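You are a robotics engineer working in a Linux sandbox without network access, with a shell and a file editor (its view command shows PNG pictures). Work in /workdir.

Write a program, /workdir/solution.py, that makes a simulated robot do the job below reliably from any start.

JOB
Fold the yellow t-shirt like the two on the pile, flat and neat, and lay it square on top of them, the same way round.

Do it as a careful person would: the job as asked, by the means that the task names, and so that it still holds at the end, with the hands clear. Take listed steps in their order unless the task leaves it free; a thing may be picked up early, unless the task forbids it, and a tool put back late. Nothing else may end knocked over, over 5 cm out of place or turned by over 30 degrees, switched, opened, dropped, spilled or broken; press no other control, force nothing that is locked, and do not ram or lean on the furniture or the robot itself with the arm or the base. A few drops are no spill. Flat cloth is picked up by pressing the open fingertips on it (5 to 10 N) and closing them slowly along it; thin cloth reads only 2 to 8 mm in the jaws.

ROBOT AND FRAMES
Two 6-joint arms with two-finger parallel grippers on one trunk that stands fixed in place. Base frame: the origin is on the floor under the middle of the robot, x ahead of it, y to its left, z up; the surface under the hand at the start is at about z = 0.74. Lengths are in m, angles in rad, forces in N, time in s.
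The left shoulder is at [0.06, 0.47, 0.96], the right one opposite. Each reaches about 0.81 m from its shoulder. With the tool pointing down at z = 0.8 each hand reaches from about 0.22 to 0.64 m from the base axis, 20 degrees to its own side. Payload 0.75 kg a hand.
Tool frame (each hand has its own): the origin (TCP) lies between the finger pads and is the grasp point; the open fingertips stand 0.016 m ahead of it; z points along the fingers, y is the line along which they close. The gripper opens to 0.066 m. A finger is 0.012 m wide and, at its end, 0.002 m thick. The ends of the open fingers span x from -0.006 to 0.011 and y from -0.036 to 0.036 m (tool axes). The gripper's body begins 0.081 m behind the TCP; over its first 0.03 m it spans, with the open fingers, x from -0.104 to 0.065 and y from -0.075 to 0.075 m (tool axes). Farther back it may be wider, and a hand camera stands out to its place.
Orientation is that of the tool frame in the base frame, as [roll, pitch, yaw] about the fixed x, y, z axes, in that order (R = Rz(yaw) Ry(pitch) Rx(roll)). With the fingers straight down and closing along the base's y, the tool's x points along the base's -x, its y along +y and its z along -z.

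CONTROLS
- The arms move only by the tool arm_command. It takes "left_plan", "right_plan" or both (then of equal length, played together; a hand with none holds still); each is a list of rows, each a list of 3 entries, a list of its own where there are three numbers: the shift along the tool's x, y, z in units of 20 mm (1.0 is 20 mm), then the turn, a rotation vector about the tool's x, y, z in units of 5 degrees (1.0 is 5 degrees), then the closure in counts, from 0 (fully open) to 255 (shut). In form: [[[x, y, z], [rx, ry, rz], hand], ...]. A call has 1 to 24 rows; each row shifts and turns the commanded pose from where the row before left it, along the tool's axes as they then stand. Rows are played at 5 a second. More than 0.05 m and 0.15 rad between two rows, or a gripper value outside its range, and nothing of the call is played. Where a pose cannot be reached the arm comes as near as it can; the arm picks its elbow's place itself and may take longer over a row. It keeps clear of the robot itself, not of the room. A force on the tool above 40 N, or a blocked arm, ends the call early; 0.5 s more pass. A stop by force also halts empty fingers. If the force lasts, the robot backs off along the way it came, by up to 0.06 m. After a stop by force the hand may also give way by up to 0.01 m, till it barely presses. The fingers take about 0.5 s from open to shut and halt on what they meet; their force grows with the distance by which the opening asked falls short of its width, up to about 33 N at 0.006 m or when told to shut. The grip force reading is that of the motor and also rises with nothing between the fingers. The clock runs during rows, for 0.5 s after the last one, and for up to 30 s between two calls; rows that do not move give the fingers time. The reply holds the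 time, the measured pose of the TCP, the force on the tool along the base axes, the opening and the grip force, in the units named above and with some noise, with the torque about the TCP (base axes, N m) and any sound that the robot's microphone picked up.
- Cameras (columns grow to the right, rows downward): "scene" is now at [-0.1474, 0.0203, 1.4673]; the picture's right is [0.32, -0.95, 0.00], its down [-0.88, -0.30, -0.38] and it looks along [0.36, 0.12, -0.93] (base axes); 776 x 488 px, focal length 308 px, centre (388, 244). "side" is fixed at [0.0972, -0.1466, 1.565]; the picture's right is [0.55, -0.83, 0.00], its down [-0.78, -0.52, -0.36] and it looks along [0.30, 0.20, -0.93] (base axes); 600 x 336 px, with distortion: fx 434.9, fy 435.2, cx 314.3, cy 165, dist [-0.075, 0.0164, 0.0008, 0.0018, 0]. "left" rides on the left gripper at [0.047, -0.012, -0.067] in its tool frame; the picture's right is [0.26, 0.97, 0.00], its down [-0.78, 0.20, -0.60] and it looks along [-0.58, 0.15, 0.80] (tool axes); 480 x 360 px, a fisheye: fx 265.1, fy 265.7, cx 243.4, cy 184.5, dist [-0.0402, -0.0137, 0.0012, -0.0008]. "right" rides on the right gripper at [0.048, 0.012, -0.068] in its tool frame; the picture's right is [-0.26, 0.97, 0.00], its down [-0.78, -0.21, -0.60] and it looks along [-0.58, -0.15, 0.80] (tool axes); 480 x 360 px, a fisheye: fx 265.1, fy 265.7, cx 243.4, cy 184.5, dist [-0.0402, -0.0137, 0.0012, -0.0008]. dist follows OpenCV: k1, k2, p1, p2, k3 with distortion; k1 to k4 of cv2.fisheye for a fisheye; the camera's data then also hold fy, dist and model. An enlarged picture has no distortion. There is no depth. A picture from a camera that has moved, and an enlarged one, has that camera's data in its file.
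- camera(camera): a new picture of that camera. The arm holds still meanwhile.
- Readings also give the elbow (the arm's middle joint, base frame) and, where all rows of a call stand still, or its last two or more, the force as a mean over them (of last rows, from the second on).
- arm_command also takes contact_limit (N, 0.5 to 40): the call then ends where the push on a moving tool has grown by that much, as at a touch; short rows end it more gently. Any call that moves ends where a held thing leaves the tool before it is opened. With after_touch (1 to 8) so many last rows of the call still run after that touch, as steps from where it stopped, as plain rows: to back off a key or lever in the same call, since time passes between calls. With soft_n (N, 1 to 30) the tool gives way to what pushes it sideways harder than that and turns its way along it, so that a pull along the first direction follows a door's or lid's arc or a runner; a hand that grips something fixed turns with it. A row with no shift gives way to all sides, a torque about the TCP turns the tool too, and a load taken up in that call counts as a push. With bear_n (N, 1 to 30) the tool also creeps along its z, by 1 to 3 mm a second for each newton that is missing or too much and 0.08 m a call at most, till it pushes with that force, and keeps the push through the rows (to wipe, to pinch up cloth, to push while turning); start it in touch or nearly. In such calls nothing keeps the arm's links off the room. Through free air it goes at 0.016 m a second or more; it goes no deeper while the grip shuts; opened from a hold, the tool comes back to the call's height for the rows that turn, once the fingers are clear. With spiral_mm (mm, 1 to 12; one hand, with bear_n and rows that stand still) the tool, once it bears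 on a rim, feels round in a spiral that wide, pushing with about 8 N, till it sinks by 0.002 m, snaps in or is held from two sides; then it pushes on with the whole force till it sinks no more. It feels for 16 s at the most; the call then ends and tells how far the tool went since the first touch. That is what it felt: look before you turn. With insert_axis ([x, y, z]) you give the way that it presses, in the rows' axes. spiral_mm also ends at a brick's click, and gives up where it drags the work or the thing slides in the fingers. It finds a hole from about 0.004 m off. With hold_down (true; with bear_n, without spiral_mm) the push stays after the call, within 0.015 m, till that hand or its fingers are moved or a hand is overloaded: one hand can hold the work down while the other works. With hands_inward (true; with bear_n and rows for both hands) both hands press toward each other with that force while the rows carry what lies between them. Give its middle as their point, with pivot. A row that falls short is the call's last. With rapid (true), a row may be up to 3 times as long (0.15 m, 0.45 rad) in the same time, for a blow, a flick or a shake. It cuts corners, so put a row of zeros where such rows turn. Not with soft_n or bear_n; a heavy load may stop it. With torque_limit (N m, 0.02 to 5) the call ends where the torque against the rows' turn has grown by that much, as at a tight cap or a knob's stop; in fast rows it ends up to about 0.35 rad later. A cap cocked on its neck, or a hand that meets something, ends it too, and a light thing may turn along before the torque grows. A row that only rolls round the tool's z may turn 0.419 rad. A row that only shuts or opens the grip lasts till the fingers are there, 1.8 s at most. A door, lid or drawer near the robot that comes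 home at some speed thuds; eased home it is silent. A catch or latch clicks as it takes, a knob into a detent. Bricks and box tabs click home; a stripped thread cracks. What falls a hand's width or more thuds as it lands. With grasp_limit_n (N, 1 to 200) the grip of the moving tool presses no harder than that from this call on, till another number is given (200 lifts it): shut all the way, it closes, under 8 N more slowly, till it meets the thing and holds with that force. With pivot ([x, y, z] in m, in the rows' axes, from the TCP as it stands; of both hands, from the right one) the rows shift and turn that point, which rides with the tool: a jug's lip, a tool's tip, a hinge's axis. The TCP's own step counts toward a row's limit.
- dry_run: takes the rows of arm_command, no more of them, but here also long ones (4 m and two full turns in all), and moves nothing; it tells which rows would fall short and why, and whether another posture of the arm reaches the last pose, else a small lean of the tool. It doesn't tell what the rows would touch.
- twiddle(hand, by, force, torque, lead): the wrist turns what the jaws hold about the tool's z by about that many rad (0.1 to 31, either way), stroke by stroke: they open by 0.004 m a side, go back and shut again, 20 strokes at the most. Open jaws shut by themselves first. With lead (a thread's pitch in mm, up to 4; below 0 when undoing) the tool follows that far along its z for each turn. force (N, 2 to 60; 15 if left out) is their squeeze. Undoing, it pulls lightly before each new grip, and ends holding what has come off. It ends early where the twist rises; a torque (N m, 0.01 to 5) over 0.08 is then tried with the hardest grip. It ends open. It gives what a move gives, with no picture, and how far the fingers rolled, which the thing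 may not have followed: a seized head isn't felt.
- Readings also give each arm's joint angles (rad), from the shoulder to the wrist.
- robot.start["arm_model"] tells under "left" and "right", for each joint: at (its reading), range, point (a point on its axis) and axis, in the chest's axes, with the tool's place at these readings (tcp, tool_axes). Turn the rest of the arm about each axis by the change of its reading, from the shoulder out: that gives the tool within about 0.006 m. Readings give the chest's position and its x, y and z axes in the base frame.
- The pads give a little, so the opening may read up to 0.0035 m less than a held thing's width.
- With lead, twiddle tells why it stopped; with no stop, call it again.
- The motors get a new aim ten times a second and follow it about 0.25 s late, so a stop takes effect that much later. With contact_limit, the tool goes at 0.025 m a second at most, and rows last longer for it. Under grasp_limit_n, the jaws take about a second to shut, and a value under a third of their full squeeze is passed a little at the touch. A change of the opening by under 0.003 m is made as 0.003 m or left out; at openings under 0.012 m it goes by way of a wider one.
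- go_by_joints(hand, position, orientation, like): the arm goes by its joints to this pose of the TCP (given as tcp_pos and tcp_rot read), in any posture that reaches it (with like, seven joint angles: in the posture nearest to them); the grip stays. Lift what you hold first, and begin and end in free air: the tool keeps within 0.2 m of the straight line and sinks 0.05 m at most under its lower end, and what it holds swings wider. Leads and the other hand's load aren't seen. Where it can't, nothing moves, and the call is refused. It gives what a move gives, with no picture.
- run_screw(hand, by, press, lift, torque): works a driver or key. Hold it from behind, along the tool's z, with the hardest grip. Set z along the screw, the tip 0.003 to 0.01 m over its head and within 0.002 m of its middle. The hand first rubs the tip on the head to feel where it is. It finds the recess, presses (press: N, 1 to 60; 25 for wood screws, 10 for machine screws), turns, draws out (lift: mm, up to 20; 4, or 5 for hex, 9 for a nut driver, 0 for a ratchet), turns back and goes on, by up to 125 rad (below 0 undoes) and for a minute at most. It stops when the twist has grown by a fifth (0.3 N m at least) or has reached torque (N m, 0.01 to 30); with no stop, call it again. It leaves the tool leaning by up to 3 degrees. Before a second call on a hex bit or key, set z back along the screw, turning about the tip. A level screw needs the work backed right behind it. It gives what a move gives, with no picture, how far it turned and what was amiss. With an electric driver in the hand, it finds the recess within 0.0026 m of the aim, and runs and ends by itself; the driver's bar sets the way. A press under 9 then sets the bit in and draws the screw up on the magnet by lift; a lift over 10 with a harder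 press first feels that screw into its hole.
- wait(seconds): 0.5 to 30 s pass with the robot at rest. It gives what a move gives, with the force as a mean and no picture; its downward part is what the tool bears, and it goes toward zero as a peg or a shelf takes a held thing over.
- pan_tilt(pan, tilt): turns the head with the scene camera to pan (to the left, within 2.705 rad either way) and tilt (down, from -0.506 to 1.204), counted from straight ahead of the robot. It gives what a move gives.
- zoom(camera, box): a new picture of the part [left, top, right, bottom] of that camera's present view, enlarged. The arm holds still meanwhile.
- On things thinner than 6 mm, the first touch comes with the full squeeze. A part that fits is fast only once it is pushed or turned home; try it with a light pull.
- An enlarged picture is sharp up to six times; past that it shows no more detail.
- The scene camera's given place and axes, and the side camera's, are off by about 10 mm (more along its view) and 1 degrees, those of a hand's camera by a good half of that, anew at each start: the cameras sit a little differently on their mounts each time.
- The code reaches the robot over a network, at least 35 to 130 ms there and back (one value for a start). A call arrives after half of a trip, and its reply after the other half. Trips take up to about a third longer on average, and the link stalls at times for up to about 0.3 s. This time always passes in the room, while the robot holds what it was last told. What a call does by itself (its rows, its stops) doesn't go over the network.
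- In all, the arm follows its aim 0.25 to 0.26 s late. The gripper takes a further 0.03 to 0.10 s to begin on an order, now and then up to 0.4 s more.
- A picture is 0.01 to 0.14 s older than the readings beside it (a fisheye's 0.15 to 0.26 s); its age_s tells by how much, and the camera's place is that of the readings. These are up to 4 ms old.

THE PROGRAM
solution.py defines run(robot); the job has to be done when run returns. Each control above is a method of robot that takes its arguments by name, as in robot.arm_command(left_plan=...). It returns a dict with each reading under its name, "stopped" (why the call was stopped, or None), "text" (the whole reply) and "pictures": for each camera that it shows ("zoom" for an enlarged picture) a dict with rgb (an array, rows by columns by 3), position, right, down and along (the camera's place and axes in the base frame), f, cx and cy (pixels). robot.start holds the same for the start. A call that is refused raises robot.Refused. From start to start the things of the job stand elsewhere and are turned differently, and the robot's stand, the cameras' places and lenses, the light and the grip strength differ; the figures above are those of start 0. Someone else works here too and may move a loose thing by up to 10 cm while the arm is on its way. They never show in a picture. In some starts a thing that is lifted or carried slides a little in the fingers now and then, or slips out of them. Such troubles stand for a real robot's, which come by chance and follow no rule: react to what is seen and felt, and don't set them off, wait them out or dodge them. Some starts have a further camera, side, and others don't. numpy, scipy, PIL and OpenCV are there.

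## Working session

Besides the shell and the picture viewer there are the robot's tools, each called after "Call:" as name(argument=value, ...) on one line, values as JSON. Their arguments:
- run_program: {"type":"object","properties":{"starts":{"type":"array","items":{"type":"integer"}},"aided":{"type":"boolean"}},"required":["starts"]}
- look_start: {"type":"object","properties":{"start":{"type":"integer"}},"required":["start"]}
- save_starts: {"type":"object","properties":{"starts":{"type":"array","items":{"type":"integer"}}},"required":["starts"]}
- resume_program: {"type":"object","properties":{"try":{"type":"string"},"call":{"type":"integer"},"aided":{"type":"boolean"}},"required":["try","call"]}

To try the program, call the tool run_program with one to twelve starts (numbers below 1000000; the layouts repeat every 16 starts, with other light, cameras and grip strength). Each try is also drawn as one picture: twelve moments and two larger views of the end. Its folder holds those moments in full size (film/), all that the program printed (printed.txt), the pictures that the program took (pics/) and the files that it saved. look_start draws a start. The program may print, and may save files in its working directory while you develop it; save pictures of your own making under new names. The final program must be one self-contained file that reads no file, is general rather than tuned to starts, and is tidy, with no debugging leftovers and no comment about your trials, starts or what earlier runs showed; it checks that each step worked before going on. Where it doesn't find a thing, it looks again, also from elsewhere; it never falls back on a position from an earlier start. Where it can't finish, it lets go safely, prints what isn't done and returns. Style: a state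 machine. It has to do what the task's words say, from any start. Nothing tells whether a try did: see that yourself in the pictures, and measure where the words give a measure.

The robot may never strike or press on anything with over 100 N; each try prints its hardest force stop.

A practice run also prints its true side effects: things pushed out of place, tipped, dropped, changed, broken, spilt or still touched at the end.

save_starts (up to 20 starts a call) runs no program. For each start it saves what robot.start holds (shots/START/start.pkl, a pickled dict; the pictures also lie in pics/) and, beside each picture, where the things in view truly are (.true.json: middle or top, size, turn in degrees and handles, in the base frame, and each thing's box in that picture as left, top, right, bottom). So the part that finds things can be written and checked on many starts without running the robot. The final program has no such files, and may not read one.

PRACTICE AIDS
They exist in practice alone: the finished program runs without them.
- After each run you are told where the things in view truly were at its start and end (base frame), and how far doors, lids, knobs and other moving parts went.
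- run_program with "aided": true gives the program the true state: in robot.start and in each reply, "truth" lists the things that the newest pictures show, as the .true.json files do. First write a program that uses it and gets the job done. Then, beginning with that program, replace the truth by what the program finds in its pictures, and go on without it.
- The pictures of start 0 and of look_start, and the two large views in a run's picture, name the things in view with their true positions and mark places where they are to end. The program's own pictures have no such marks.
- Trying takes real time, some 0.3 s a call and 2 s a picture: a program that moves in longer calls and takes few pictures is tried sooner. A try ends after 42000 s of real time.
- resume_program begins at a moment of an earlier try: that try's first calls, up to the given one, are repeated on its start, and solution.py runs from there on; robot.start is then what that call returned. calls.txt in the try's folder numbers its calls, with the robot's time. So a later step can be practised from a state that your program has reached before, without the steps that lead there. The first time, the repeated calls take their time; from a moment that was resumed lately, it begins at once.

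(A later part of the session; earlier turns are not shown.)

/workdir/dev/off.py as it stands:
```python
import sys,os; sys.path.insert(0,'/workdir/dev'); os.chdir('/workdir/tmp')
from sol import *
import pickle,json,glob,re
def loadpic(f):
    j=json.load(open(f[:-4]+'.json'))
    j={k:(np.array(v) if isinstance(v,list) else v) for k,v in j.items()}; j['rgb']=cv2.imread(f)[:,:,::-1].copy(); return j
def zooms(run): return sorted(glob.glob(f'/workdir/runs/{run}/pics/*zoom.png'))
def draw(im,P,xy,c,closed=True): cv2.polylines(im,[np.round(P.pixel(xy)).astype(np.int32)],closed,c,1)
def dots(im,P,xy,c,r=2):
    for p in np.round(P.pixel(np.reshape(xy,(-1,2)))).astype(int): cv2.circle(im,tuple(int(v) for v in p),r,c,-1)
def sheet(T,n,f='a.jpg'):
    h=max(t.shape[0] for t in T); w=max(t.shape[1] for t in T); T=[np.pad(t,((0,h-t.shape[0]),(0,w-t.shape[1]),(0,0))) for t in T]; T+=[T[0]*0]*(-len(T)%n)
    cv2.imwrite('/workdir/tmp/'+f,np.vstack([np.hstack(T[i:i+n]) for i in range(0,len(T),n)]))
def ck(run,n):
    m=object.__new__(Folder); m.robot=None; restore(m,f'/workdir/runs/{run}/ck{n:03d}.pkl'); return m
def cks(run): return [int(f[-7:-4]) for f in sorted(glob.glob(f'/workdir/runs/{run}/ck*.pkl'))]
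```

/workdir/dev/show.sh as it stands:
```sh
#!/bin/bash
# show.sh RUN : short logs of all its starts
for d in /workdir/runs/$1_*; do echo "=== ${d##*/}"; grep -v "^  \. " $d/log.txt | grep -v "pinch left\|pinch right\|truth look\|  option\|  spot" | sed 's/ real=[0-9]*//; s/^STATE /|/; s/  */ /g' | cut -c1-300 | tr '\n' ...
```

```bash
cd /workdir; cp -r dev/src dev/src_038; dev/show.sh 038; cd dev; python3 shape.py 038
```

```text
=== 038_start100
|survey call=0 t=0.0  camera 4 [ 0.004 -0.002 -0.006 0.004 0.009 -0.001 -0.002 0.002 0.002 -0.002] cost 1.3 worst 1.2 mm 
|assess call=8 t=7.9  pile ends [29.013 29.557 33.699 33.155] [0.734 0.78 1.694 0.792]  pile ends [27.931 32.6 36.826 32.157] [0.737 0.785 1.737 0.741]  hem 0.41 area 0.030 print False frame [0.383 0.316] [-0.137 -0.991] |choose_opening call=12 t=10.8  upper 0.32 |open_heap call=12 t=10.8 |spread call=16 t=18.4  span 0.38714899066447034 0.39 |lay_open call=24 t=26.1 
|assess call=26 t=31.3  pile ends [29.188 29.896 33.788 33.08 ] [0.721 0.759 1.706 0.815]  pile ends [27.682 32.645 36.903 31.94 ] [0.75 0.792 1.728 0.729]  hem 0.97 area 0.085 print True frame [0.722 0.117] [-0.999 -0.047]  collar 0.0104 at [0.013 0.088] [-0.999 -0.047] |hang_by_crease call=30 t=34.2 
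|stretch_crease call=34 t=42.1  span 0.34779250651274657 asked 0.36700000000000005 |tuck_sides call=39 t=48.0  FAILED the right hand would touch the robot's deck |recover call=39 t=48.0 |release call=40 t=52.7 
|assess call=41 t=53.8  pile ends [29.166 29.9 33.889 33.155] [0.733 0.765 1.685 0.818]  pile ends [27.63 32.668 36.958 31.92 ] [0.732 0.795 1.727 0.746]  hem 0.70 area 0.073 print True frame [0.108 0.066] [0.995 0.102]  collar 0.0009 at [-0.04 0.169] [0.995 0.102] |choose_opening call=45 t=56.9  upper 0.49 |open_heap call=45 t=56.9  FAILED the shirt lies out of reach |recover call=45 t=56.9 |release call=45 t=56.9 
|assess call=46 t=58.8  pile ends [29.09 29.897 33.771 32.965] [0.75 0.765 1.681 0.804]  pile ends [27.468 32.611 36.577 31.433] [0.73 0.797 1.728 0.745]  hem 0.71 area 0.073 print True frame [0.108 0.067] [0.995 0.097]  collar 0.0015 at [0.001 0.18 ] [0.995 0.097] |choose_opening call=50 t=59.7  upper 0.49 |open_heap call=50 t=59.7  FAILED the shirt lies out of reach |recover call=50 t=59.7 |release call=50 t=59.7 
|assess call=51 t=61.6  pile ends [28.973 29.536 33.699 33.136] [0.729 0.789 1.685 0.797]  pile ends [27.374 32.478 36.837 31.734] [0.74 0.791 1.734 0.736]  hem 0.71 area 0.073 print True frame [0.107 0.065] [0.995 0.103]  collar 0.0005 at [-0.04 0.17] [0.995 0.103] |choose_opening call=55 t=62.6  upper 0.49 |open_heap call=55 t=62.6  FAILED the shirt lies out of reach |recover call=55 t=62.6 |release call=55 t=62.6 
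|assess call=56 t=64.4  pile ends [29.1 29.832 33.864 33.133] [0.761 0.765 1.663 0.812]  pile ends [27.195 32.618 37.033 31.61 ] [0.738 0.789 1.726 0.747]  hem 0.71 area 0.073 print True frame [0.108 0.066] [0.995 0.101]  collar 0.0009 at [0.008 0.183] [0.995 0.101] |choose_opening call=60 t=65.4  upper 0.49 |open_heap call=60 t=65.4  FAILED the shirt lies out of reach |recover call=60 t=65.4 |release call=60 t=65.4 
|assess call=61 t=67.3  pile ends [28.94 29.483 33.592 33.049] [0.742 0.806 1.653 0.8 ]  pile ends [28.052 32.068 35.956 31.94 ] [0.738 0.778 1.737 0.746]  hem 0.71 area 0.073 print True frame [0.108 0.065] [0.995 0.103]  collar 0.0008 at [-0.04 0.169] [0.995 0.103] |choose_opening call=65 t=68.2  upper 0.49 |open_heap call=65 t=68.2  FAILED the shirt lies out of reach |recover call=65 t=68.2 |release call=65 t=68.2 
|assess call=66 t=70.0  pile ends [29.136 29.897 33.814 33.053] [0.734 0.774 1.677 0.815]  pile ends [27.485 32.588 36.529 31.426] [0.732 0.783 1.733 0.753]  hem 0.71 area 0.073 print True frame [0.108 0.065] [0.995 0.102]  collar 0.0005 at [-0.039 0.169] [0.995 0.102] |choose_opening call=70 t=70.9  upper 0.49 |open_heap call=70 t=70.9  FAILED the shirt lies out of reach |recover call=70 t=70.9 |release call=70 t=70.9 
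|assess call=71 t=72.8  pile ends [28.939 29.481 33.591 33.049] [0.745 0.756 1.683 0.816]  pile ends [28.114 32.592 36.79 32.311] [0.747 0.782 1.733 0.738]  hem 0.71 area 0.073 print True frame [0.108 0.065] [0.995 0.102]  collar 0.0007 at [-0.04 0.169] [0.995 0.102] |choose_opening call=75 t=73.8  upper 0.49 |open_heap call=75 t=73.8  FAILED the shirt lies out of reach |recover call=75 t=73.8 |release call=75 t=73.8 |finish call=76 t=75.6 
=== 038_start101
|survey call=0 t=0.0  camera 4 [ 0.011 -0.016 -0.018 -0.023 0.002 0.049 -0.002 0.006 0.002 -0.005] cost 49.0 worst 13.1 mm  camera 6 [ 0.017 -0.011 -0.028 -0.022 0.001 0.043 -0.001 0.003 0. -0.001] cost 68.0 worst 17.4 mm  camera 5 [ 0.001 0.003 -0.005 -0.014 0.006 0.017 0.004 0.001 -0.004 -0.001] cost 2.8 worst 1.3 mm 
|assess call=10 t=9.3  pile ends [29.905 32.227 35.874 33.551] [0.786 0.851 1.521 0.842]  pile ends [28.316 32.334 36.861 32.842] [0.775 0.824 1.663 0.739]  hem 0.44 area 0.031 print False frame [0.307 0.272] [ 0.314 -0.949] |choose_opening call=14 t=12.6  upper 0.34 |open_heap call=14 t=12.6 |spread call=18 t=20.2  span 0.38800355115210305 0.39 |lay_open call=26 t=27.9 
|assess call=28 t=33.3  pile ends [30.055 31.992 35.54 33.604] [0.794 0.801 1.612 0.793]  pile ends [29.302 33.04 37.108 33.369] [0.761 0.845 1.663 0.73 ]  hem 0.96 area 0.090 print True frame [0.713 0.115] [-1. 0.01]  collar 0.0073 at [0.023 0.078] [-1. 0.01] |hang_by_crease call=32 t=36.2 
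|stretch_crease call=36 t=44.8  span 0.351299777470555 asked 0.36700000000000005 |tuck_sides call=41 t=50.3  held [0.065 0.056] [-0.057 -0.08 ] [0.121 0.135] 
|check_strip call=44 t=56.5  pile ends [30.03 31.996 35.502 33.536] [0.8 0.816 1.589 0.795]  pile ends [29.212 33.234 37.179 33.157] [0.781 0.805 1.68 0.734]  strip [0.149 0.382] [0.65 0.096] [-1. 0.017] ends 0.022 0.395  edge [73. 74. 72. 72. 71. 72. 74. 75. 75. 74.]  edge [58. 62. 65. 68. 70. 73. 76. 76. 74. 72.]  strip collar 0.009773239741119577 [0.011 0.005] print [-0.009 0.108]  bumps 0.009 off middle 0.011 |fetch_pile call=48 t=60.2 
|check_strip call=51 t=68.3  pile ends [29.846 32.435 36.66 34.071] [0.783 0.825 1.61 0.783]  pile ends [28.064 32.703 37.821 33.182] [0.768 0.84 1.64 0.753]  strip [0.149 0.384] [0.65 0.096] [-1. 0.017] ends 0.022 0.395  edge [73. 74. 72. 72. 71. 73. 74. 75. 75. 75.]  edge [58. 62. 65. 68. 70. 73. 76. 75. 74. 72.]  strip collar 0.009998747632527921 [0.008 0.004] print [-0.009 0.108]  bumps 0.009 off middle 0.008 |take_strip call=55 t=70.1 |lay_on_pile call=59 t=77.8  pile ends [29.301 32.039 36.507 33.769] [0.808 0.879 1.535 0.779]  pile ends [28.261 32.646 37.637 33.252] [0.757 0.8 1.697 0.745]  pile again [-0. -0.] 
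|check_pile call=69 t=87.3  TRUE on pile: corners [[-77.0, 88.0], [75.0, 92.0], [75.0, -85.0], [-62.0, -93.0]] centre [ 2. 15.] neck [-13. -87.] own [[-50.0, -66.0], [71.0, -39.0], [-22.0, -48.0], [39.0, 13.0]] top 0.821 pile [0.395, -0.224, 0.77] -83.0  result size [-0.004 0.011] low [ 0.005 -0.003] high [0.001 0.009] turn -4.0 out 0.009  packet edges L [72. 84. 87. 82. 79. 79. 78. 81.] R [84. 99. 96. 86. 84. 82. 80. 76.] ends [[-100, -85, -100], [95, 104, 95]] print [-3. -5.] |finish call=72 t=90.9 |return_pile call=72 t=90.9  TRUE on pile: corners [[-78.0, 88.0], [76.0, 92.0], [74.0, -86.0], [-65.0, -93.0]] centre [ 1. 15.] neck [-15. -88.] own [[-52.0, -67.0], [71.0, -40.0], [-23.0, -49.0], [39.0, 12.0]] top 0.82 pile [0.401, -0.279, 0.77] -88.0  home [-0.002 0.002] 0.49999999999999434 |finish call=78 t=103.9 
=== 038_start103
|survey call=0 t=0.0  camera 4 [-0.008 0.003 0.003 -0.012 -0.002 0.009 0.006 -0. -0.005 -0. ] cost 4.9 worst 2.7 mm 
|assess call=8 t=8.6  pile ends [29.296 31.062 36.165 34.4 ] [0.818 0.869 1.541 0.772]  pile ends [27.654 32.332 37.968 33.29 ] [0.795 0.812 1.671 0.722]  hem 0.44 area 0.030 print False frame [0.331 0.109] [ 0.085 -0.996] |choose_opening call=12 t=11.9  upper 0.33 |open_heap call=12 t=11.9 |spread call=16 t=19.7  span 0.38457737615803833 0.39 |lay_open call=24 t=26.9 
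|assess call=26 t=32.1  pile ends [30.143 31.62 36.394 34.917] [0.808 0.848 1.532 0.812]  pile ends [27.876 32.145 37.924 33.655] [0.808 0.812 1.669 0.711]  hem 0.96 area 0.087 print True frame [ 0.718 -0.022] [-1. 0.01]  collar 0.0091 at [0.009 0.086] [-1. 0.01] |hang_by_crease call=30 t=34.9 
|stretch_crease call=34 t=43.1  span 0.33542669754529436 asked 0.35300000000000004 |tuck_sides call=38 t=49.1  held [0.053 0.05 ] [-0.053 -0.067] [0.106 0.117]  held [0.065 0.061] [-0.069 -0.078] [0.134 0.139] 
|check_strip call=44 t=63.4  pile ends [29.526 30.774 35.148 33.899] [0.821 0.844 1.566 0.768]  pile ends [28.137 32.436 37.792 33.493] [0.821 0.81 1.653 0.716]  strip [0.174 0.377] [ 0.626 -0.022] [-0.927 0.375] ends 0.015 0.388  edge [76. 76. 77. 77. 78. 79. 82. 85. 85. 88.]  edge [82. 83. 82. 82. 84. 86. 86. 85. 86. 88.]  strip collar 0.01079421698034065 [0.017 0.002] print [0.007 0.104]  bumps 0.006 off middle 0.017 |fetch_pile call=48 t=66.6 
|check_strip call=51 t=77.9  pile ends [28.689 32.337 35.561 31.914] [0.808 0.807 1.631 0.754]  pile ends [28.37 32.436 36.576 32.511] [0.736 0.811 1.782 0.671]  strip [0.174 0.378] [ 0.626 -0.022] [-0.927 0.375] ends 0.015 0.388  edge [76. 76. 77. 77. 78. 79. 82. 85. 85. 88.]  edge [82. 83. 82. 82. 85. 86. 86. 85. 86. 88.]  strip collar 0.010868326533844034 [0.017 0.002] print [0.007 0.104]  bumps 0.006 off middle 0.017 |take_strip call=55 t=79.9 |lay_on_pile call=59 t=87.5  pile ends [28.365 31.517 35.178 32.026] [0.805 0.865 1.601 0.73 ]  pile ends [28.539 33.324 37.316 32.532] [0.733 0.836 1.744 0.687]  pile again [-0. 0.] 
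|check_pile call=69 t=96.3  TRUE on pile: corners [[-86.0, 91.0], [74.0, 87.0], [105.0, -80.0], [-113.0, -66.0]] centre [-2. 6.] neck [ 18. -93.] own [[-116.0, -59.0], [56.0, -62.0], [3.0, -59.0], [-24.0, -21.0]] top 0.816 pile [0.41, -0.177, 0.77] -85.0  result size [ 0.039 -0. ] low [-0.028 0.004] high [0.011 0.004] turn -8.0 out 0.011  packet edges L [ 86. 99. 121. 118. 112. 108. 103. 93.] R [101. 99. 97. 95. 91. 88. 84. 76.] ends [[-84, -86, -94], [94, 98, 87]] print [ 12. -11.] |finish call=72 t=99.6 |return_pile call=72 t=99.6  TRUE on pile: corners [[75.0, 87.0], [106.0, -80.0], [-108.0, -62.0], [-86.0, 92.0]] centre [-1. 6.] neck [ 19. -93.] own [[-114.0, -53.0], [56.0, -62.0], [4.0, -58.0], [-24.0, -20.0]] top 0.816 pile [0.433, -0.456, 0.77] -93.0  home [0.008 0.015] 2.9999999999999916 |finish call=78 t=115.4 
=== 038_start105
|survey call=0 t=0.0  camera 4 [ 0. 0. -0.006 -0.004 0.011 -0.002 0.001 0.001 -0.001 -0.001] cost 0.7 worst 1.0 mm 
|assess call=8 t=7.9  pile ends [29.287 32.572 36.346 33.061] [0.882 0.863 1.486 0.769]  pile ends [28.144 33.622 38.557 33.078] [0.771 0.824 1.653 0.753]  hem 0.43 area 0.031 print False frame [0.295 0.217] [ 0.128 -0.992] |choose_opening call=12 t=10.7  upper 0.33 |open_heap call=12 t=10.7 |spread call=16 t=18.1  span 0.38460571961381906 0.39 |lay_open call=24 t=25.4 
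|assess call=26 t=30.6  pile ends [29.265 32.561 36.345 33.049] [0.906 0.879 1.428 0.788]  pile ends [27.709 33.144 38.373 32.939] [0.757 0.857 1.629 0.756]  hem 0.97 area 0.085 print True frame [0.717 0.114] [-1. 0.002]  collar 0.0090 at [0.007 0.092] [-1. 0.002] |hang_by_crease call=30 t=33.7 
|stretch_crease call=34 t=41.5  span 0.3449169282539679 asked 0.36700000000000005 |tuck_sides call=39 t=46.9  held [0.068 0.058] [-0.064 -0.075] [0.132 0.134] 
|check_strip call=42 t=53.1  pile ends [29.379 32.609 36.355 33.125] [0.882 0.882 1.476 0.761]  pile ends [28.028 33.486 38.47 33.012] [0.767 0.842 1.63 0.761]  strip [0.161 0.371] [0.647 0.097] [-1. -0.026] ends 0.011 0.377  edge [78. 78. 78. 78. 80. 81. 80. 79. 80. 81.]  edge [76. 77. 77. 77. 80. 81. 80. 80. 81. 80.]  strip collar 0.007818503886969379 [0.015 0. ] print [-0.004 0.094]  bumps 0.004 off middle 0.015 |take_strip call=46 t=56.9 |lay_on_pile call=50 t=64.3  pile ends [29.166 32.616 36.228 32.778] [0.866 0.917 1.4 0.817]  pile ends [27.907 32.987 38.071 32.991] [0.775 0.875 1.608 0.742]  pile again [-0. -0.] 
|check_pile call=60 t=75.2  TRUE on pile: corners [[-81.0, 100.0], [78.0, 91.0], [86.0, -86.0], [-93.0, -90.0]] centre [-4. 14.] neck [-18. -99.] own [[-51.0, -48.0], [83.0, -28.0], [-23.0, -54.0], [4.0, -16.0]] top 0.819 pile [0.375, -0.293, 0.77] -79.0  result size [0.01 0.014] low [-0.009 -0.004] high [0.002 0.011] turn 3.0 out 0.006  packet edges L [97. 97. 96. 93. 91. 89. 90. 87.] R [90. 91. 93. 92. 90. 86. 81. 86.] ends [[-94, -97, -93], [101, 106, 95]] print [-10. -16.] |finish call=63 t=79.1 
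=== 038_start107
|survey call=0 t=0.0  camera 4 [-0.001 0.004 0.003 0.014 -0.007 0.005 -0.001 0.001 0.001 -0.001] cost 0.8 worst 0.9 mm 
|assess call=8 t=7.9  pile ends [29.302 31.227 35.153 33.227] [0.965 0.797 1.382 0.856]  pile ends [28.652 33.072 36.993 32.573] [0.832 0.83 1.58 0.757]  hem 0.39 area 0.030 print False frame [0.476 0.312] [-0.342 -0.94 ] |choose_opening call=12 t=10.8  upper 0.31 |open_heap call=12 t=10.8 |spread call=16 t=18.2  span 0.386373595122303 0.39 |lay_open call=24 t=25.5 
|assess call=26 t=30.7  pile ends [29.882 31.308 35.116 33.69 ] [0.901 0.886 1.397 0.816]  pile ends [28.742 32.992 36.763 32.513] [0.805 0.822 1.613 0.76 ]  hem 0.97 area 0.081 print True frame [0.733 0.116] [-1. -0.01]  collar 0.0096 at [0.013 0.108] [-1. -0.01] |hang_by_crease call=30 t=33.9 
|stretch_crease call=34 t=42.2  span 0.33490643807402787 asked 0.35300000000000004 |tuck_sides call=38 t=47.2  held [0.067 0.06 ] [-0.058 -0.082] [0.125 0.141] 
|check_strip call=41 t=53.5  pile ends [29.345 30.935 34.78 33.19 ] [0.981 0.879 1.365 0.775]  pile ends [28.704 33.279 37.073 32.498] [0.795 0.848 1.591 0.766]  strip [0.15 0.373] [0.634 0.09 ] [-0.999 0.044] ends 0.011 0.379  edge [72. 72. 74. 69. 70. 71. 71. 72. 73. 75.]  edge [70. 70. 69. 71. 72. 74. 75. 75. 75. 74.]  strip collar 0.00824832068813992 [-0.003 0. ] print [-0.01 0.095]  bumps 0.006 off middle 0.003 |fetch_pile call=45 t=57.2 
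|check_strip call=48 t=64.7  pile ends [28.826 31.387 33.85 31.289] [0.953 0.805 1.444 0.797]  pile ends [29.008 34.37 36.663 31.3 ] [0.805 0.823 1.58 0.792]  strip [0.149 0.373] [0.634 0.09 ] [-0.999 0.044] ends 0.011 0.379  edge [72. 72. 74. 69. 70. 71. 71. 72. 74. 75.]  edge [70. 70. 69. 71. 72. 74. 75. 75. 74. 74.]  strip collar 0.008180355710817308 [-0.004 0.001] print [-0.01 0.095]  bumps 0.006 off middle 0.004 |take_strip call=52 t=66.3 |lay_on_pile call=56 t=74.2  pile ends [29.526 31.789 33.851 31.587] [0.888 0.887 1.415 0.81 ]  pile ends [28.727 33.394 36.338 31.671] [0.789 0.829 1.612 0.771]  pile again [-0. -0.] 
|check_pile call=66 t=84.2  TRUE on pile: corners [[73.0, 99.0], [87.0, -84.0], [-67.0, -97.0], [-72.0, 94.0]] centre [ 2. 14.] neck [ 6. -94.] own [[-34.0, -58.0], [37.0, -37.0], [-39.0, -44.0], [42.0, -20.0]] top 0.816 pile [0.353, -0.225, 0.77] -100.0  result size [-0.006 0.013] low [ 0.008 -0.003] high [0.001 0.01 ] turn -2.0 out 0.005  packet edges L [75. 77. 77. 76. 76. 76. 78. 80.] R [88. 88. 87. 83. 83. 82. 78. 75.] ends [[-102, -88, -90], [99, 104, 99]] print [ -3. -12.] |finish call=69 t=87.7 |return_pile call=69 t=87.7  TRUE on pile: corners [[73.0, 100.0], [86.0, -84.0], [-67.0, -97.0], [-72.0, 95.0]] centre [ 1. 14.] neck [ 5. -95.] own [[-34.0, -57.0], [36.0, -36.0], [-40.0, -44.0], [41.0, -20.0]] top 0.816 pile [0.344, -0.285, 0.77] -104.0  home [-0.002 0. ] 2.9999999999999916 |finish call=75 t=101.0 
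=== 038_start108
< truncated lines 46-68 >
..._crease call=34 t=45.3  span 0.34968178724203913 asked 0.36700000000000005 |tuck_sides call=39 t=51.7  held [0.064 0.059] [-0.051 -0.076] [0.115 0.134] 
|check_strip call=42 t=58.4  pile ends [29.354 31.959 35.707 33.102] [0.714 0.857 1.682 0.746]  pile ends [27.797 32.79 37.865 32.872] [0.759 0.823 1.713 0.705]  strip [0.155 0.378] [0.626 0.09 ] [-1. 0.017] ends 0.019 0.390  edge [72. 72. 73. 73. 72. 74. 76. 77. 77. 79.]  edge [66. 67. 67. 68. 71. 74. 75. 76. 77. 79.]  strip collar 0.010003129474808943 [0.014 0.002] print [-0.002 0.092]  bumps 0.004 off middle 0.014 |fetch_pile call=46 t=62.2 
|check_strip call=49 t=70.7  pile ends [28.54 31.084 35.387 32.844] [0.799 0.814 1.594 0.793]  pile ends [28.157 32.958 38.099 33.298] [0.751 0.808 1.71 0.732]  strip [0.155 0.378] [0.626 0.09 ] [-1. 0.017] ends 0.019 0.390  edge [72. 72. 73. 73. 72. 74. 76. 77. 77. 79.]  edge [66. 67. 67. 68. 70. 74. 76. 76. 77. 79.]  strip collar 0.01013508474709143 [0.014 0.002] print [-0.002 0.092]  bumps 0.004 off middle 0.014 |take_strip call=53 t=72.8 |lay_on_pile call=57 t=80.8  pile ends [28.716 31.277 35.397 32.837] [0.726 0.799 1.672 0.803]  pile ends [28.346 33.049 38.101 33.398] [0.732 0.842 1.716 0.71 ]  pile again [-0. -0.] 
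|check_pile call=67 t=91.1  TRUE on pile: corners [[-74.0, 92.0], [70.0, 93.0], [87.0, -88.0], [-81.0, -80.0]] centre [ 1. 12.] neck [ 17. -92.] own [[-35.0, -39.0], [39.0, -43.0], [-32.0, -45.0], [1.0, -28.0]] top 0.822 pile [0.441, -0.213, 0.77] -77.0  result size [-0.012 0.005] low [0.01 0.004] high [-0.003 0.008] turn -2.0 out 0.009  packet edges L [85. 80. 75. 70. 68. 73. 75. 75.] R [87. 86. 85. 83. 79. 75. 74. 78.] ends [[-91, -86, -95], [99, 103, 88]] print [ 18. -21.] |finish call=70 t=94.8 |return_pile call=70 t=94.8  TRUE on pile: corners [[-74.0, 94.0], [70.0, 94.0], [86.0, -89.0], [-83.0, -80.0]] centre [ 0. 12.] neck [ 16. -92.] own [[-37.0, -39.0], [37.0, -43.0], [-33.0, -45.0], [1.0, -28.0]] top 0.822 pile [0.451, -0.252, 0.77] -82.0  home [-0.009 -0.003] 0.49999999999999434 |finish call=76 t=107.9 
=== 038_start96
|survey call=0 t=0.0  camera 4 [ 0. 0.006 0.01 0.001 -0.014 0.012 0.003 -0.004 -0.003 0.003] cost 2.3 worst 1.2 mm 
|assess call=8 t=8.2  pile ends [29.88 32.729 36.311 33.461] [0.843 0.908 1.527 0.722]  pile ends [27.853 32.835 37.119 32.137] [0.728 0.829 1.713 0.73 ]  hem 0.42 area 0.031 print False frame [0.292 0.228] [ 0.124 -0.992] |choose_opening call=12 t=11.3  upper 0.32 |open_heap call=12 t=11.3 |spread call=16 t=18.7  span 0.3875956573146623 0.39 |lay_open call=24 t=26.0 
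|assess call=26 t=31.2  pile ends [30.737 33.34 36.182 33.578] [0.882 0.819 1.527 0.772]  pile ends [28.493 33.156 37.066 32.403] [0.776 0.83 1.659 0.735]  hem 0.96 area 0.089 print True frame [0.718 0.119] [-0.999 0.032]  collar 0.0092 at [0.015 0.082] [-0.999 0.032] |hang_by_crease call=30 t=34.2 
|stretch_crease call=34 t=42.8  span 0.34880071910697286 asked 0.36700000000000005 |tuck_sides call=39 t=48.0  held [0.064 0.058] [-0.068 -0.085] [0.132 0.143] 
|check_strip call=42 t=54.1  pile ends [30.804 33.561 36.335 33.578] [0.839 0.798 1.512 0.851]  pile ends [28.048 32.976 36.977 32.049] [0.749 0.822 1.686 0.742]  strip [0.162 0.379] [0.638 0.094] [-1. 0.] ends 0.018 0.392  edge [80. 80. 80. 78. 77. 77. 77. 77. 78. 82.]  edge [76. 78. 79. 81. 81. 82. 81. 81. 81. 81.]  strip collar 0.01093928258400669 [0.016 0.004] print [-0.003 0.103]  bumps 0.007 off middle 0.016 |take_strip call=46 t=57.9 |lay_on_pile call=50 t=65.3  pile ends [30.513 32.86 36.099 33.752] [0.824 0.881 1.492 0.803]  pile ends [28.016 33.171 37.189 32.035] [0.744 0.843 1.671 0.743]  pile again [ 0. -0.] 
|check_pile call=60 t=74.9  TRUE on pile: corners [[78.0, 91.0], [95.0, -83.0], [-73.0, -89.0], [-83.0, 85.0]] centre [4. 9.] neck [ 10. -89.] own [[-29.0, -77.0], [68.0, -48.0], [10.0, -55.0], [26.0, -28.0]] top 0.819 pile [0.355, -0.246, 0.77] -97.0  result size [0.006 0.004] low [0.002 0.001] high [0.007 0.006] turn -4.0 out 0.005  packet edges L [82. 86. 86. 85. 83. 83. 84. 83.] R [95. 95. 94. 90. 88. 85. 84. 83.] ends [[-93, -84, -95], [94, 100, 97]] print [ 2. -13.] |finish call=63 t=78.6 
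=== 038_start97
|survey call=0 t=0.0  camera 4 [ 0.002 -0.002 0.008 0.008 -0.013 -0.011 -0.003 -0.003 0.002 0.003] cost 2.5 worst 1.5 mm 
|assess call=8 t=8.0  pile ends [29.696 31.711 36.63 34.615] [0.875 0.909 1.446 0.77 ]  pile ends [28.132 32.598 38.256 33.79 ] [0.747 0.843 1.689 0.721]  hem 0.41 area 0.031 print False frame [0.466 0.28 ] [-0.261 -0.965] |choose_opening call=12 t=11.4  upper 0.33 |open_heap call=12 t=11.4 |spread call=16 t=18.8  span 0.3847414409821804 0.39 |lay_open call=24 t=26.2 
|assess call=26 t=31.5  pile ends [29.7 31.747 36.825 34.778] [0.877 0.859 1.495 0.769]  pile ends [28.52 32.769 38.191 33.942] [0.75 0.837 1.704 0.709]  hem 0.88 area 0.090 print True frame [0.73 0.113] [-1. -0.018]  collar 0.0115 at [0.014 0.075] [-1. -0.018] |hang_by_crease call=30 t=34.5 
|stretch_crease call=34 t=42.7  span 0.351278243998858 asked 0.36700000000000005 |tuck_sides call=39 t=48.4  held [0.063 0.056] [-0.045 -0.08 ] [0.108 0.136]  held [0.074 0.056] [-0.048 -0.083] [0.122 0.139] 
|check_strip call=45 t=61.6  TEXT ['time_s: 63.2', 'stops so far: 1, the hardest at 77 N', 'stopped in row 3 (left hand): the force on the tool passed its limit at 77 N (the readings are from after the stop); the commanded pose is now the measured one']  FAILED stopped in row 3 (left hand): the force on the tool passed its limit at 77 N (the readings are from after the stop); the commanded pose is now the measured one |recover call=46 t=63.2 |release call=46 t=63.2 
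|check_strip call=47 t=64.2  pile ends [30.055 31.427 36.814 35.443] [0.846 0.918 1.49 0.746]  pile ends [28.257 32.587 38.008 33.678] [0.722 0.846 1.73 0.703]  strip [0.149 0.375] [0.614 0.082] [-0.999 0.052] ends 0.018 0.385  edge [74. 73. 72. 72. 71. 72. 73. 73. 74. 76.]  edge [69. 72. 69. 68. 70. 71. 70. 69. 69. 75.]  strip collar 0.009042554680576012 [-0.016 0.004] print [-0.006 0.094]  bumps 0.007 off middle 0.016 |fetch_pile call=51 t=67.7 
|check_strip call=54 t=77.3  pile ends [29.437 32.067 36.43 33.8 ] [0.816 0.873 1.56 0.751]  pile ends [28.52 33.229 38.145 33.436] [0.748 0.836 1.713 0.703]  strip [0.149 0.375] [0.613 0.082] [-0.999 0.052] ends 0.018 0.385  edge [74. 73. 72. 72. 72. 72. 73. 73. 74. 76.]  edge [69. 72. 68. 68. 70. 71. 70. 69. 70. 76.]  strip collar 0.009372825101486704 [0.006 0.006] print [-0.006 0.094]  bumps 0.007 off middle 0.006 |take_strip call=58 t=79.5  TEXT ['time_s: 84.7', 'stops so far: 2, the hardest at 77 N', 'stopped in row 3 (left hand): the force on the tool passed its limit at 53 N (the readings are from after the stop); the commanded pose is now the measured one']  FAILED stopped in row 3 (left hand): the force on the tool passed its limit at 53 N (the readings are from after the stop); the commanded pose is now the measured one |recover call=61 t=84.7 |release call=61 t=84.7 
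|check_strip call=62 t=88.7  pile ends [29.542 32.178 36.641 34.005] [0.831 0.87 1.588 0.711]  pile ends [28.536 33.244 38.143 33.435] [0.754 0.814 1.727 0.705]  strip [0.155 0.364] [0.607 0.065] [-0.995 0.105] ends 0.022 0.379  edge [74. 74. 71. 70. 70. 72. 74. 76. 77. 78.]  edge [72. 76. 72. 72. 72. 71. 70. 72. 76. 78.]  strip collar 0.010031832101218222 [-0.014 0.005] print [-0.008 0.097]  bumps 0.009 off middle 0.014 |take_strip call=66 t=92.0 |lay_on_pile call=70 t=100.6  pile ends [29.345 32.892 37.314 33.767] [0.831 0.891 1.569 0.709]  pile ends [28.312 32.965 37.993 33.34 ] [0.757 0.852 1.701 0.691]  pile again [ 0. -0.] 
|check_pile call=80 t=110.2  result size [-0.01 0.012] low [0.004 0.006] high [-0.006 0.018] turn 7.0 out 0.014  packet edges L [57. 65. 86. 83. 82. 80. 73. 73.] R [72. 86. 86. 81. 76. 71. 70. 68.] ends [[-70, -72, -71], [108, 112, 99]] print [10. -3.] |finish call=83 t=113.8 |return_pile call=83 t=113.8  TRUE on pile: corners [[-68.0, 105.0], [69.0, 102.0], [80.0, -61.0], [-49.0, -92.0]] centre [ 0. 26.] neck [ -9. -72.] own [[-44.0, -41.0], [36.0, -37.0], [-50.0, -39.0], [39.0, 13.0]] top 0.822 pile [0.512, -0.317, 0.77] -77.0  home [-0.001 -0.002] -3.500000000000011 |finish call=89 t=127.3 
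=== 038_start98
|survey call=0 t=0.0  camera 4 [-0.011 0.006 0.004 0.001 0.017 -0.006 -0.002 0.002 0.003 -0.003] cost 5.4 worst 3.2 mm 
|assess call=8 t=9.4  pile ends [28.039 31.694 37.342 33.686] [0.86 0.848 1.538 0.753]  pile ends [28.108 32.778 38.109 33.44 ] [0.798 0.827 1.624 0.751]  hem 0.41 area 0.031 print False frame [0.442 0.435] [-0.088 -0.996] |choose_opening call=12 t=12.6  upper 0.33 |open_heap call=12 t=12.6  TEXT ['time_s: 19.6', 'stops so far: 1, the hardest at 40 N', 'stopped in row 5 (left hand): the force on the tool passed its limit at 40 N (the readings are from after the stop); the commanded pose is now the measured one'] |spread call=17 t=21.9  span 0.3914520792903113 0.39 |lay_open call=25 t=29.5 
|assess call=27 t=34.7  pile ends [28.591 31.971 37.143 33.763] [0.827 0.862 1.507 0.804]  pile ends [28.002 32.582 37.908 33.328] [0.791 0.843 1.619 0.747]  hem 0.95 area 0.085 print True frame [0.727 0.179] [-1. 0.026]  collar 0.0093 at [0.009 0.098] [-1. 0.026] |hang_by_crease call=31 t=37.9 
|stretch_crease call=35 t=46.0  span 0.3457873418377779 asked 0.36700000000000005 |tuck_sides call=40 t=52.5  held [0.065 0.059] [-0.061 -0.079] [0.127 0.138] 
|check_strip call=43 t=58.9  pile ends [28.54 31.98 37.28 33.841] [0.783 0.839 1.573 0.805]  pile ends [28.073 32.652 38.114 33.534] [0.798 0.847 1.624 0.732]  strip [0.162 0.373] [0.647 0.113] [-0.998 0.061] ends 0.012 0.382  edge [79. 81. 82. 80. 81. 80. 80. 80. 82. 82.]  edge [73. 76. 77. 78. 80. 81. 82. 82. 80. 77.]  strip collar 0.009541352625235842 [0.02 0.001] print [0. 0.1]  bumps 0.008 off middle 0.020 |hang_by_crease call=47 t=62.6 
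|stretch_crease call=51 t=71.0  span 0.3542298014646307 asked 0.36700000000000005 |tuck_sides call=56 t=76.8  held [0.062 0.057] [-0.075 -0.094] [0.137 0.151]  held [0.052 0.044] [-0.078 -0.095] [0.129 0.139] 
|check_strip call=62 t=88.7  pile ends [28.596 31.92 37.182 33.858] [0.833 0.932 1.489 0.747]  pile ends [28.245 33.064 38.219 33.4 ] [0.792 0.853 1.633 0.722]  strip [0.166 0.379] [0.662 0.129] [-0.999 0.035] ends 0.018 0.395  edge [80. 82. 83. 82. 84. 84. 84. 83. 83. 83.]  edge [78. 81. 81. 81. 82. 84. 84. 83. 81. 80.]  strip collar 0.010626487129260334 [0.02 0.003] print [0.013 0.109]  bumps 0.004 off middle 0.020 |hang_by_crease call=66 t=92.4 
|stretch_crease call=70 t=100.7  span 0.3608704168231303 asked 0.36700000000000005 |tuck_sides call=75 t=106.4  held [0.06 0.057] [-0.077 -0.09 ] [0.138 0.147]  held [0.049 0.046] [-0.082 -0.096] [0.131 0.142] 
|check_strip call=81 t=118.2  pile ends [28.642 31.944 37.183 33.881] [0.797 0.867 1.547 0.789]  pile ends [28.099 32.938 37.907 33.068] [0.762 0.86 1.639 0.739]  strip [0.168 0.378] [0.67 0.133] [-1. 0.026] ends 0.022 0.398  edge [77. 79. 81. 83. 82. 81. 82. 83. 84. 86.]  edge [79. 81. 81. 80. 82. 84. 84. 85. 84. 83.]  strip collar 0.011746744529287622 [0.027 0.007] print [0.021 0.114]  bumps 0.005 off middle 0.027 |take_strip call=85 t=121.9  RETRY ['right'] |lay_on_pile call=92 t=135.2  pile ends [28.617 31.941 37.194 33.87 ] [0.858 0.858 1.525 0.759]  pile ends [27.99 32.853 38.153 33.289] [0.815 0.847 1.625 0.713]  pile again [0. 0.] 
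|check_pile call=102 t=145.0  result size [0.028 0.007] low [-0.013 0.003] high [0.015 0.01 ] turn 9.0 out 0.007  packet edges L [ 80. 102. 104. 101. 98. 90. 81. 81.] R [105. 105. 101. 96. 86. 88. 83. 90.] ends [[-76, -90, -86], [101, 105, 97]] print [32. 13.] |finish call=105 t=148.6 
=== 038_start99
|survey call=0 t=0.0  camera 4 [ 0.01 0.004 -0.009 -0.006 0.003 0.006 0.002 0.002 -0.003 -0.002] cost 1.8 worst 1.3 mm 
|assess call=8 t=8.8  pile ends [28.057 30.447 35.516 33.126] [0.808 0.838 1.505 0.849]  pile ends [27.501 32.782 37.967 32.686] [0.739 0.812 1.704 0.744]  hem 0.40 area 0.030 print False frame [0.334 0.315] [-0.167 -0.986] |choose_opening call=12 t=12.0  upper 0.31 |open_heap call=12 t=12.0 |spread call=16 t=19.7  span 0.38836194245731476 0.39 |lay_open call=24 t=27.4 
|assess call=26 t=32.9  pile ends [28.592 30.697 35.515 33.41 ] [0.796 0.849 1.515 0.84 ]  pile ends [27.158 32.391 37.851 32.618] [0.749 0.83 1.653 0.768]  hem 0.95 area 0.082 print True frame [0.726 0.108] [-1. -0.011]  collar 0.0083 at [0.015 0.1 ] [-1. -0.011] |hang_by_crease call=30 t=35.9 
|stretch_crease call=34 t=44.5  span 0.3387371858424632 asked 0.35300000000000004 |tuck_sides call=38 t=49.9  held [0.063 0.054] [-0.057 -0.085] [0.12 0.139] 
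|check_strip call=41 t=56.4  pile ends [28.473 30.632 35.48 33.321] [0.817 0.828 1.525 0.83 ]  pile ends [27.237 32.446 37.705 32.496] [0.748 0.809 1.674 0.768]  strip [0.157 0.375] [0.654 0.089] [-0.999 0.035] ends 0.026 0.388  edge [68. 72. 73. 74. 74. 75. 77. 77. 78. 80.]  edge [68. 71. 72. 73. 75. 77. 77. 78. 80. 81.]  strip collar 0.010200860013282095 [-0.004 0.006] print [-0.006 0.095]  bumps 0.003 off middle 0.004 |take_strip call=45 t=60.1 |lay_on_pile call=49 t=68.2  pile ends [28.37 30.801 35.199 32.768] [0.8 0.85 1.542 0.808]  pile ends [27.483 32.971 37.623 32.135] [0.766 0.82 1.647 0.766]  pile again [-0. 0.] 
|check_pile call=59 t=78.6  TRUE on pile: corners [[-85.0, 108.0], [71.0, 99.0], [73.0, -79.0], [-97.0, -69.0]] centre [-8. 19.] neck [-24. -82.] own [[-62.0, -50.0], [25.0, -51.0], [-43.0, -53.0], [28.0, -14.0]] top 0.823 pile [0.345, -0.295, 0.77] -80.0  result size [-0.001 0.017] low [-0.008 0.001] high [-0.01 0.018] turn 2.0 out 0.008  packet edges L [101. 101. 96. 85. 86. 86. 88. 90.] R [77. 80. 80. 78. 74. 70. 68. 67.] ends [[-79, -86, -94], [113, 110, 99]] print [-9. 0.] |finish call=62 t=82.7 
038 101 strip 0.149 u -86 97 v -99 103 size 183x201 minrect 183x201 fill 0.81 median w 161 fold w 159 out 6 14
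038 103 strip 0.174 u -121 99 v -95 97 size 220x192 minrect 191x219 fill 0.80 median w 197 fold w 180 out 15 7
038 105 strip 0.161 u -97 91 v -105 105 size 188x210 minrect 185x208 fill 0.87 median w 180 fold w 166 out 6 3
038 107 strip 0.149 u -80 88 v -103 102 size 167x205 minrect 165x203 fill 0.88 median w 159 fold w 155 out 3 5
038 108 strip 0.157 u -118 81 v -108 99 size 199x207 minrect 198x201 fill 0.82 median w 183 fold w 175 out 10 4
038 109 strip 0.154 u -109 77 v -92 110 size 186x202 minrect 186x199 fill 0.87 median w 178 fold w 170 out 3 4
038 110 strip 0.155 u -85 86 v -97 102 size 171x199 minrect 170x198 fill 0.82 median w 150 fold w 143 out 11 5
038 96 strip 0.162 u -86 94 v -95 101 size 180x196 minrect 180x196 fill 0.88 median w 172 fold w 166 out 3 6
038 97 strip 0.155 u -86 85 v -101 113 size 171x214 minrect 170x212 fill 0.74 median w 148 fold w 139 out 8 10
038 98 strip 0.168 u -105 103 v -100 103 size 208x202 minrect 194x209 fill 0.79 median w 182 fold w 160 out 11 12
038 99 strip 0.157 u -102 78 v -95 113 size 180x207 minrect 177x202 fill 0.85 median w 159 fold w 154 out 13 4
```

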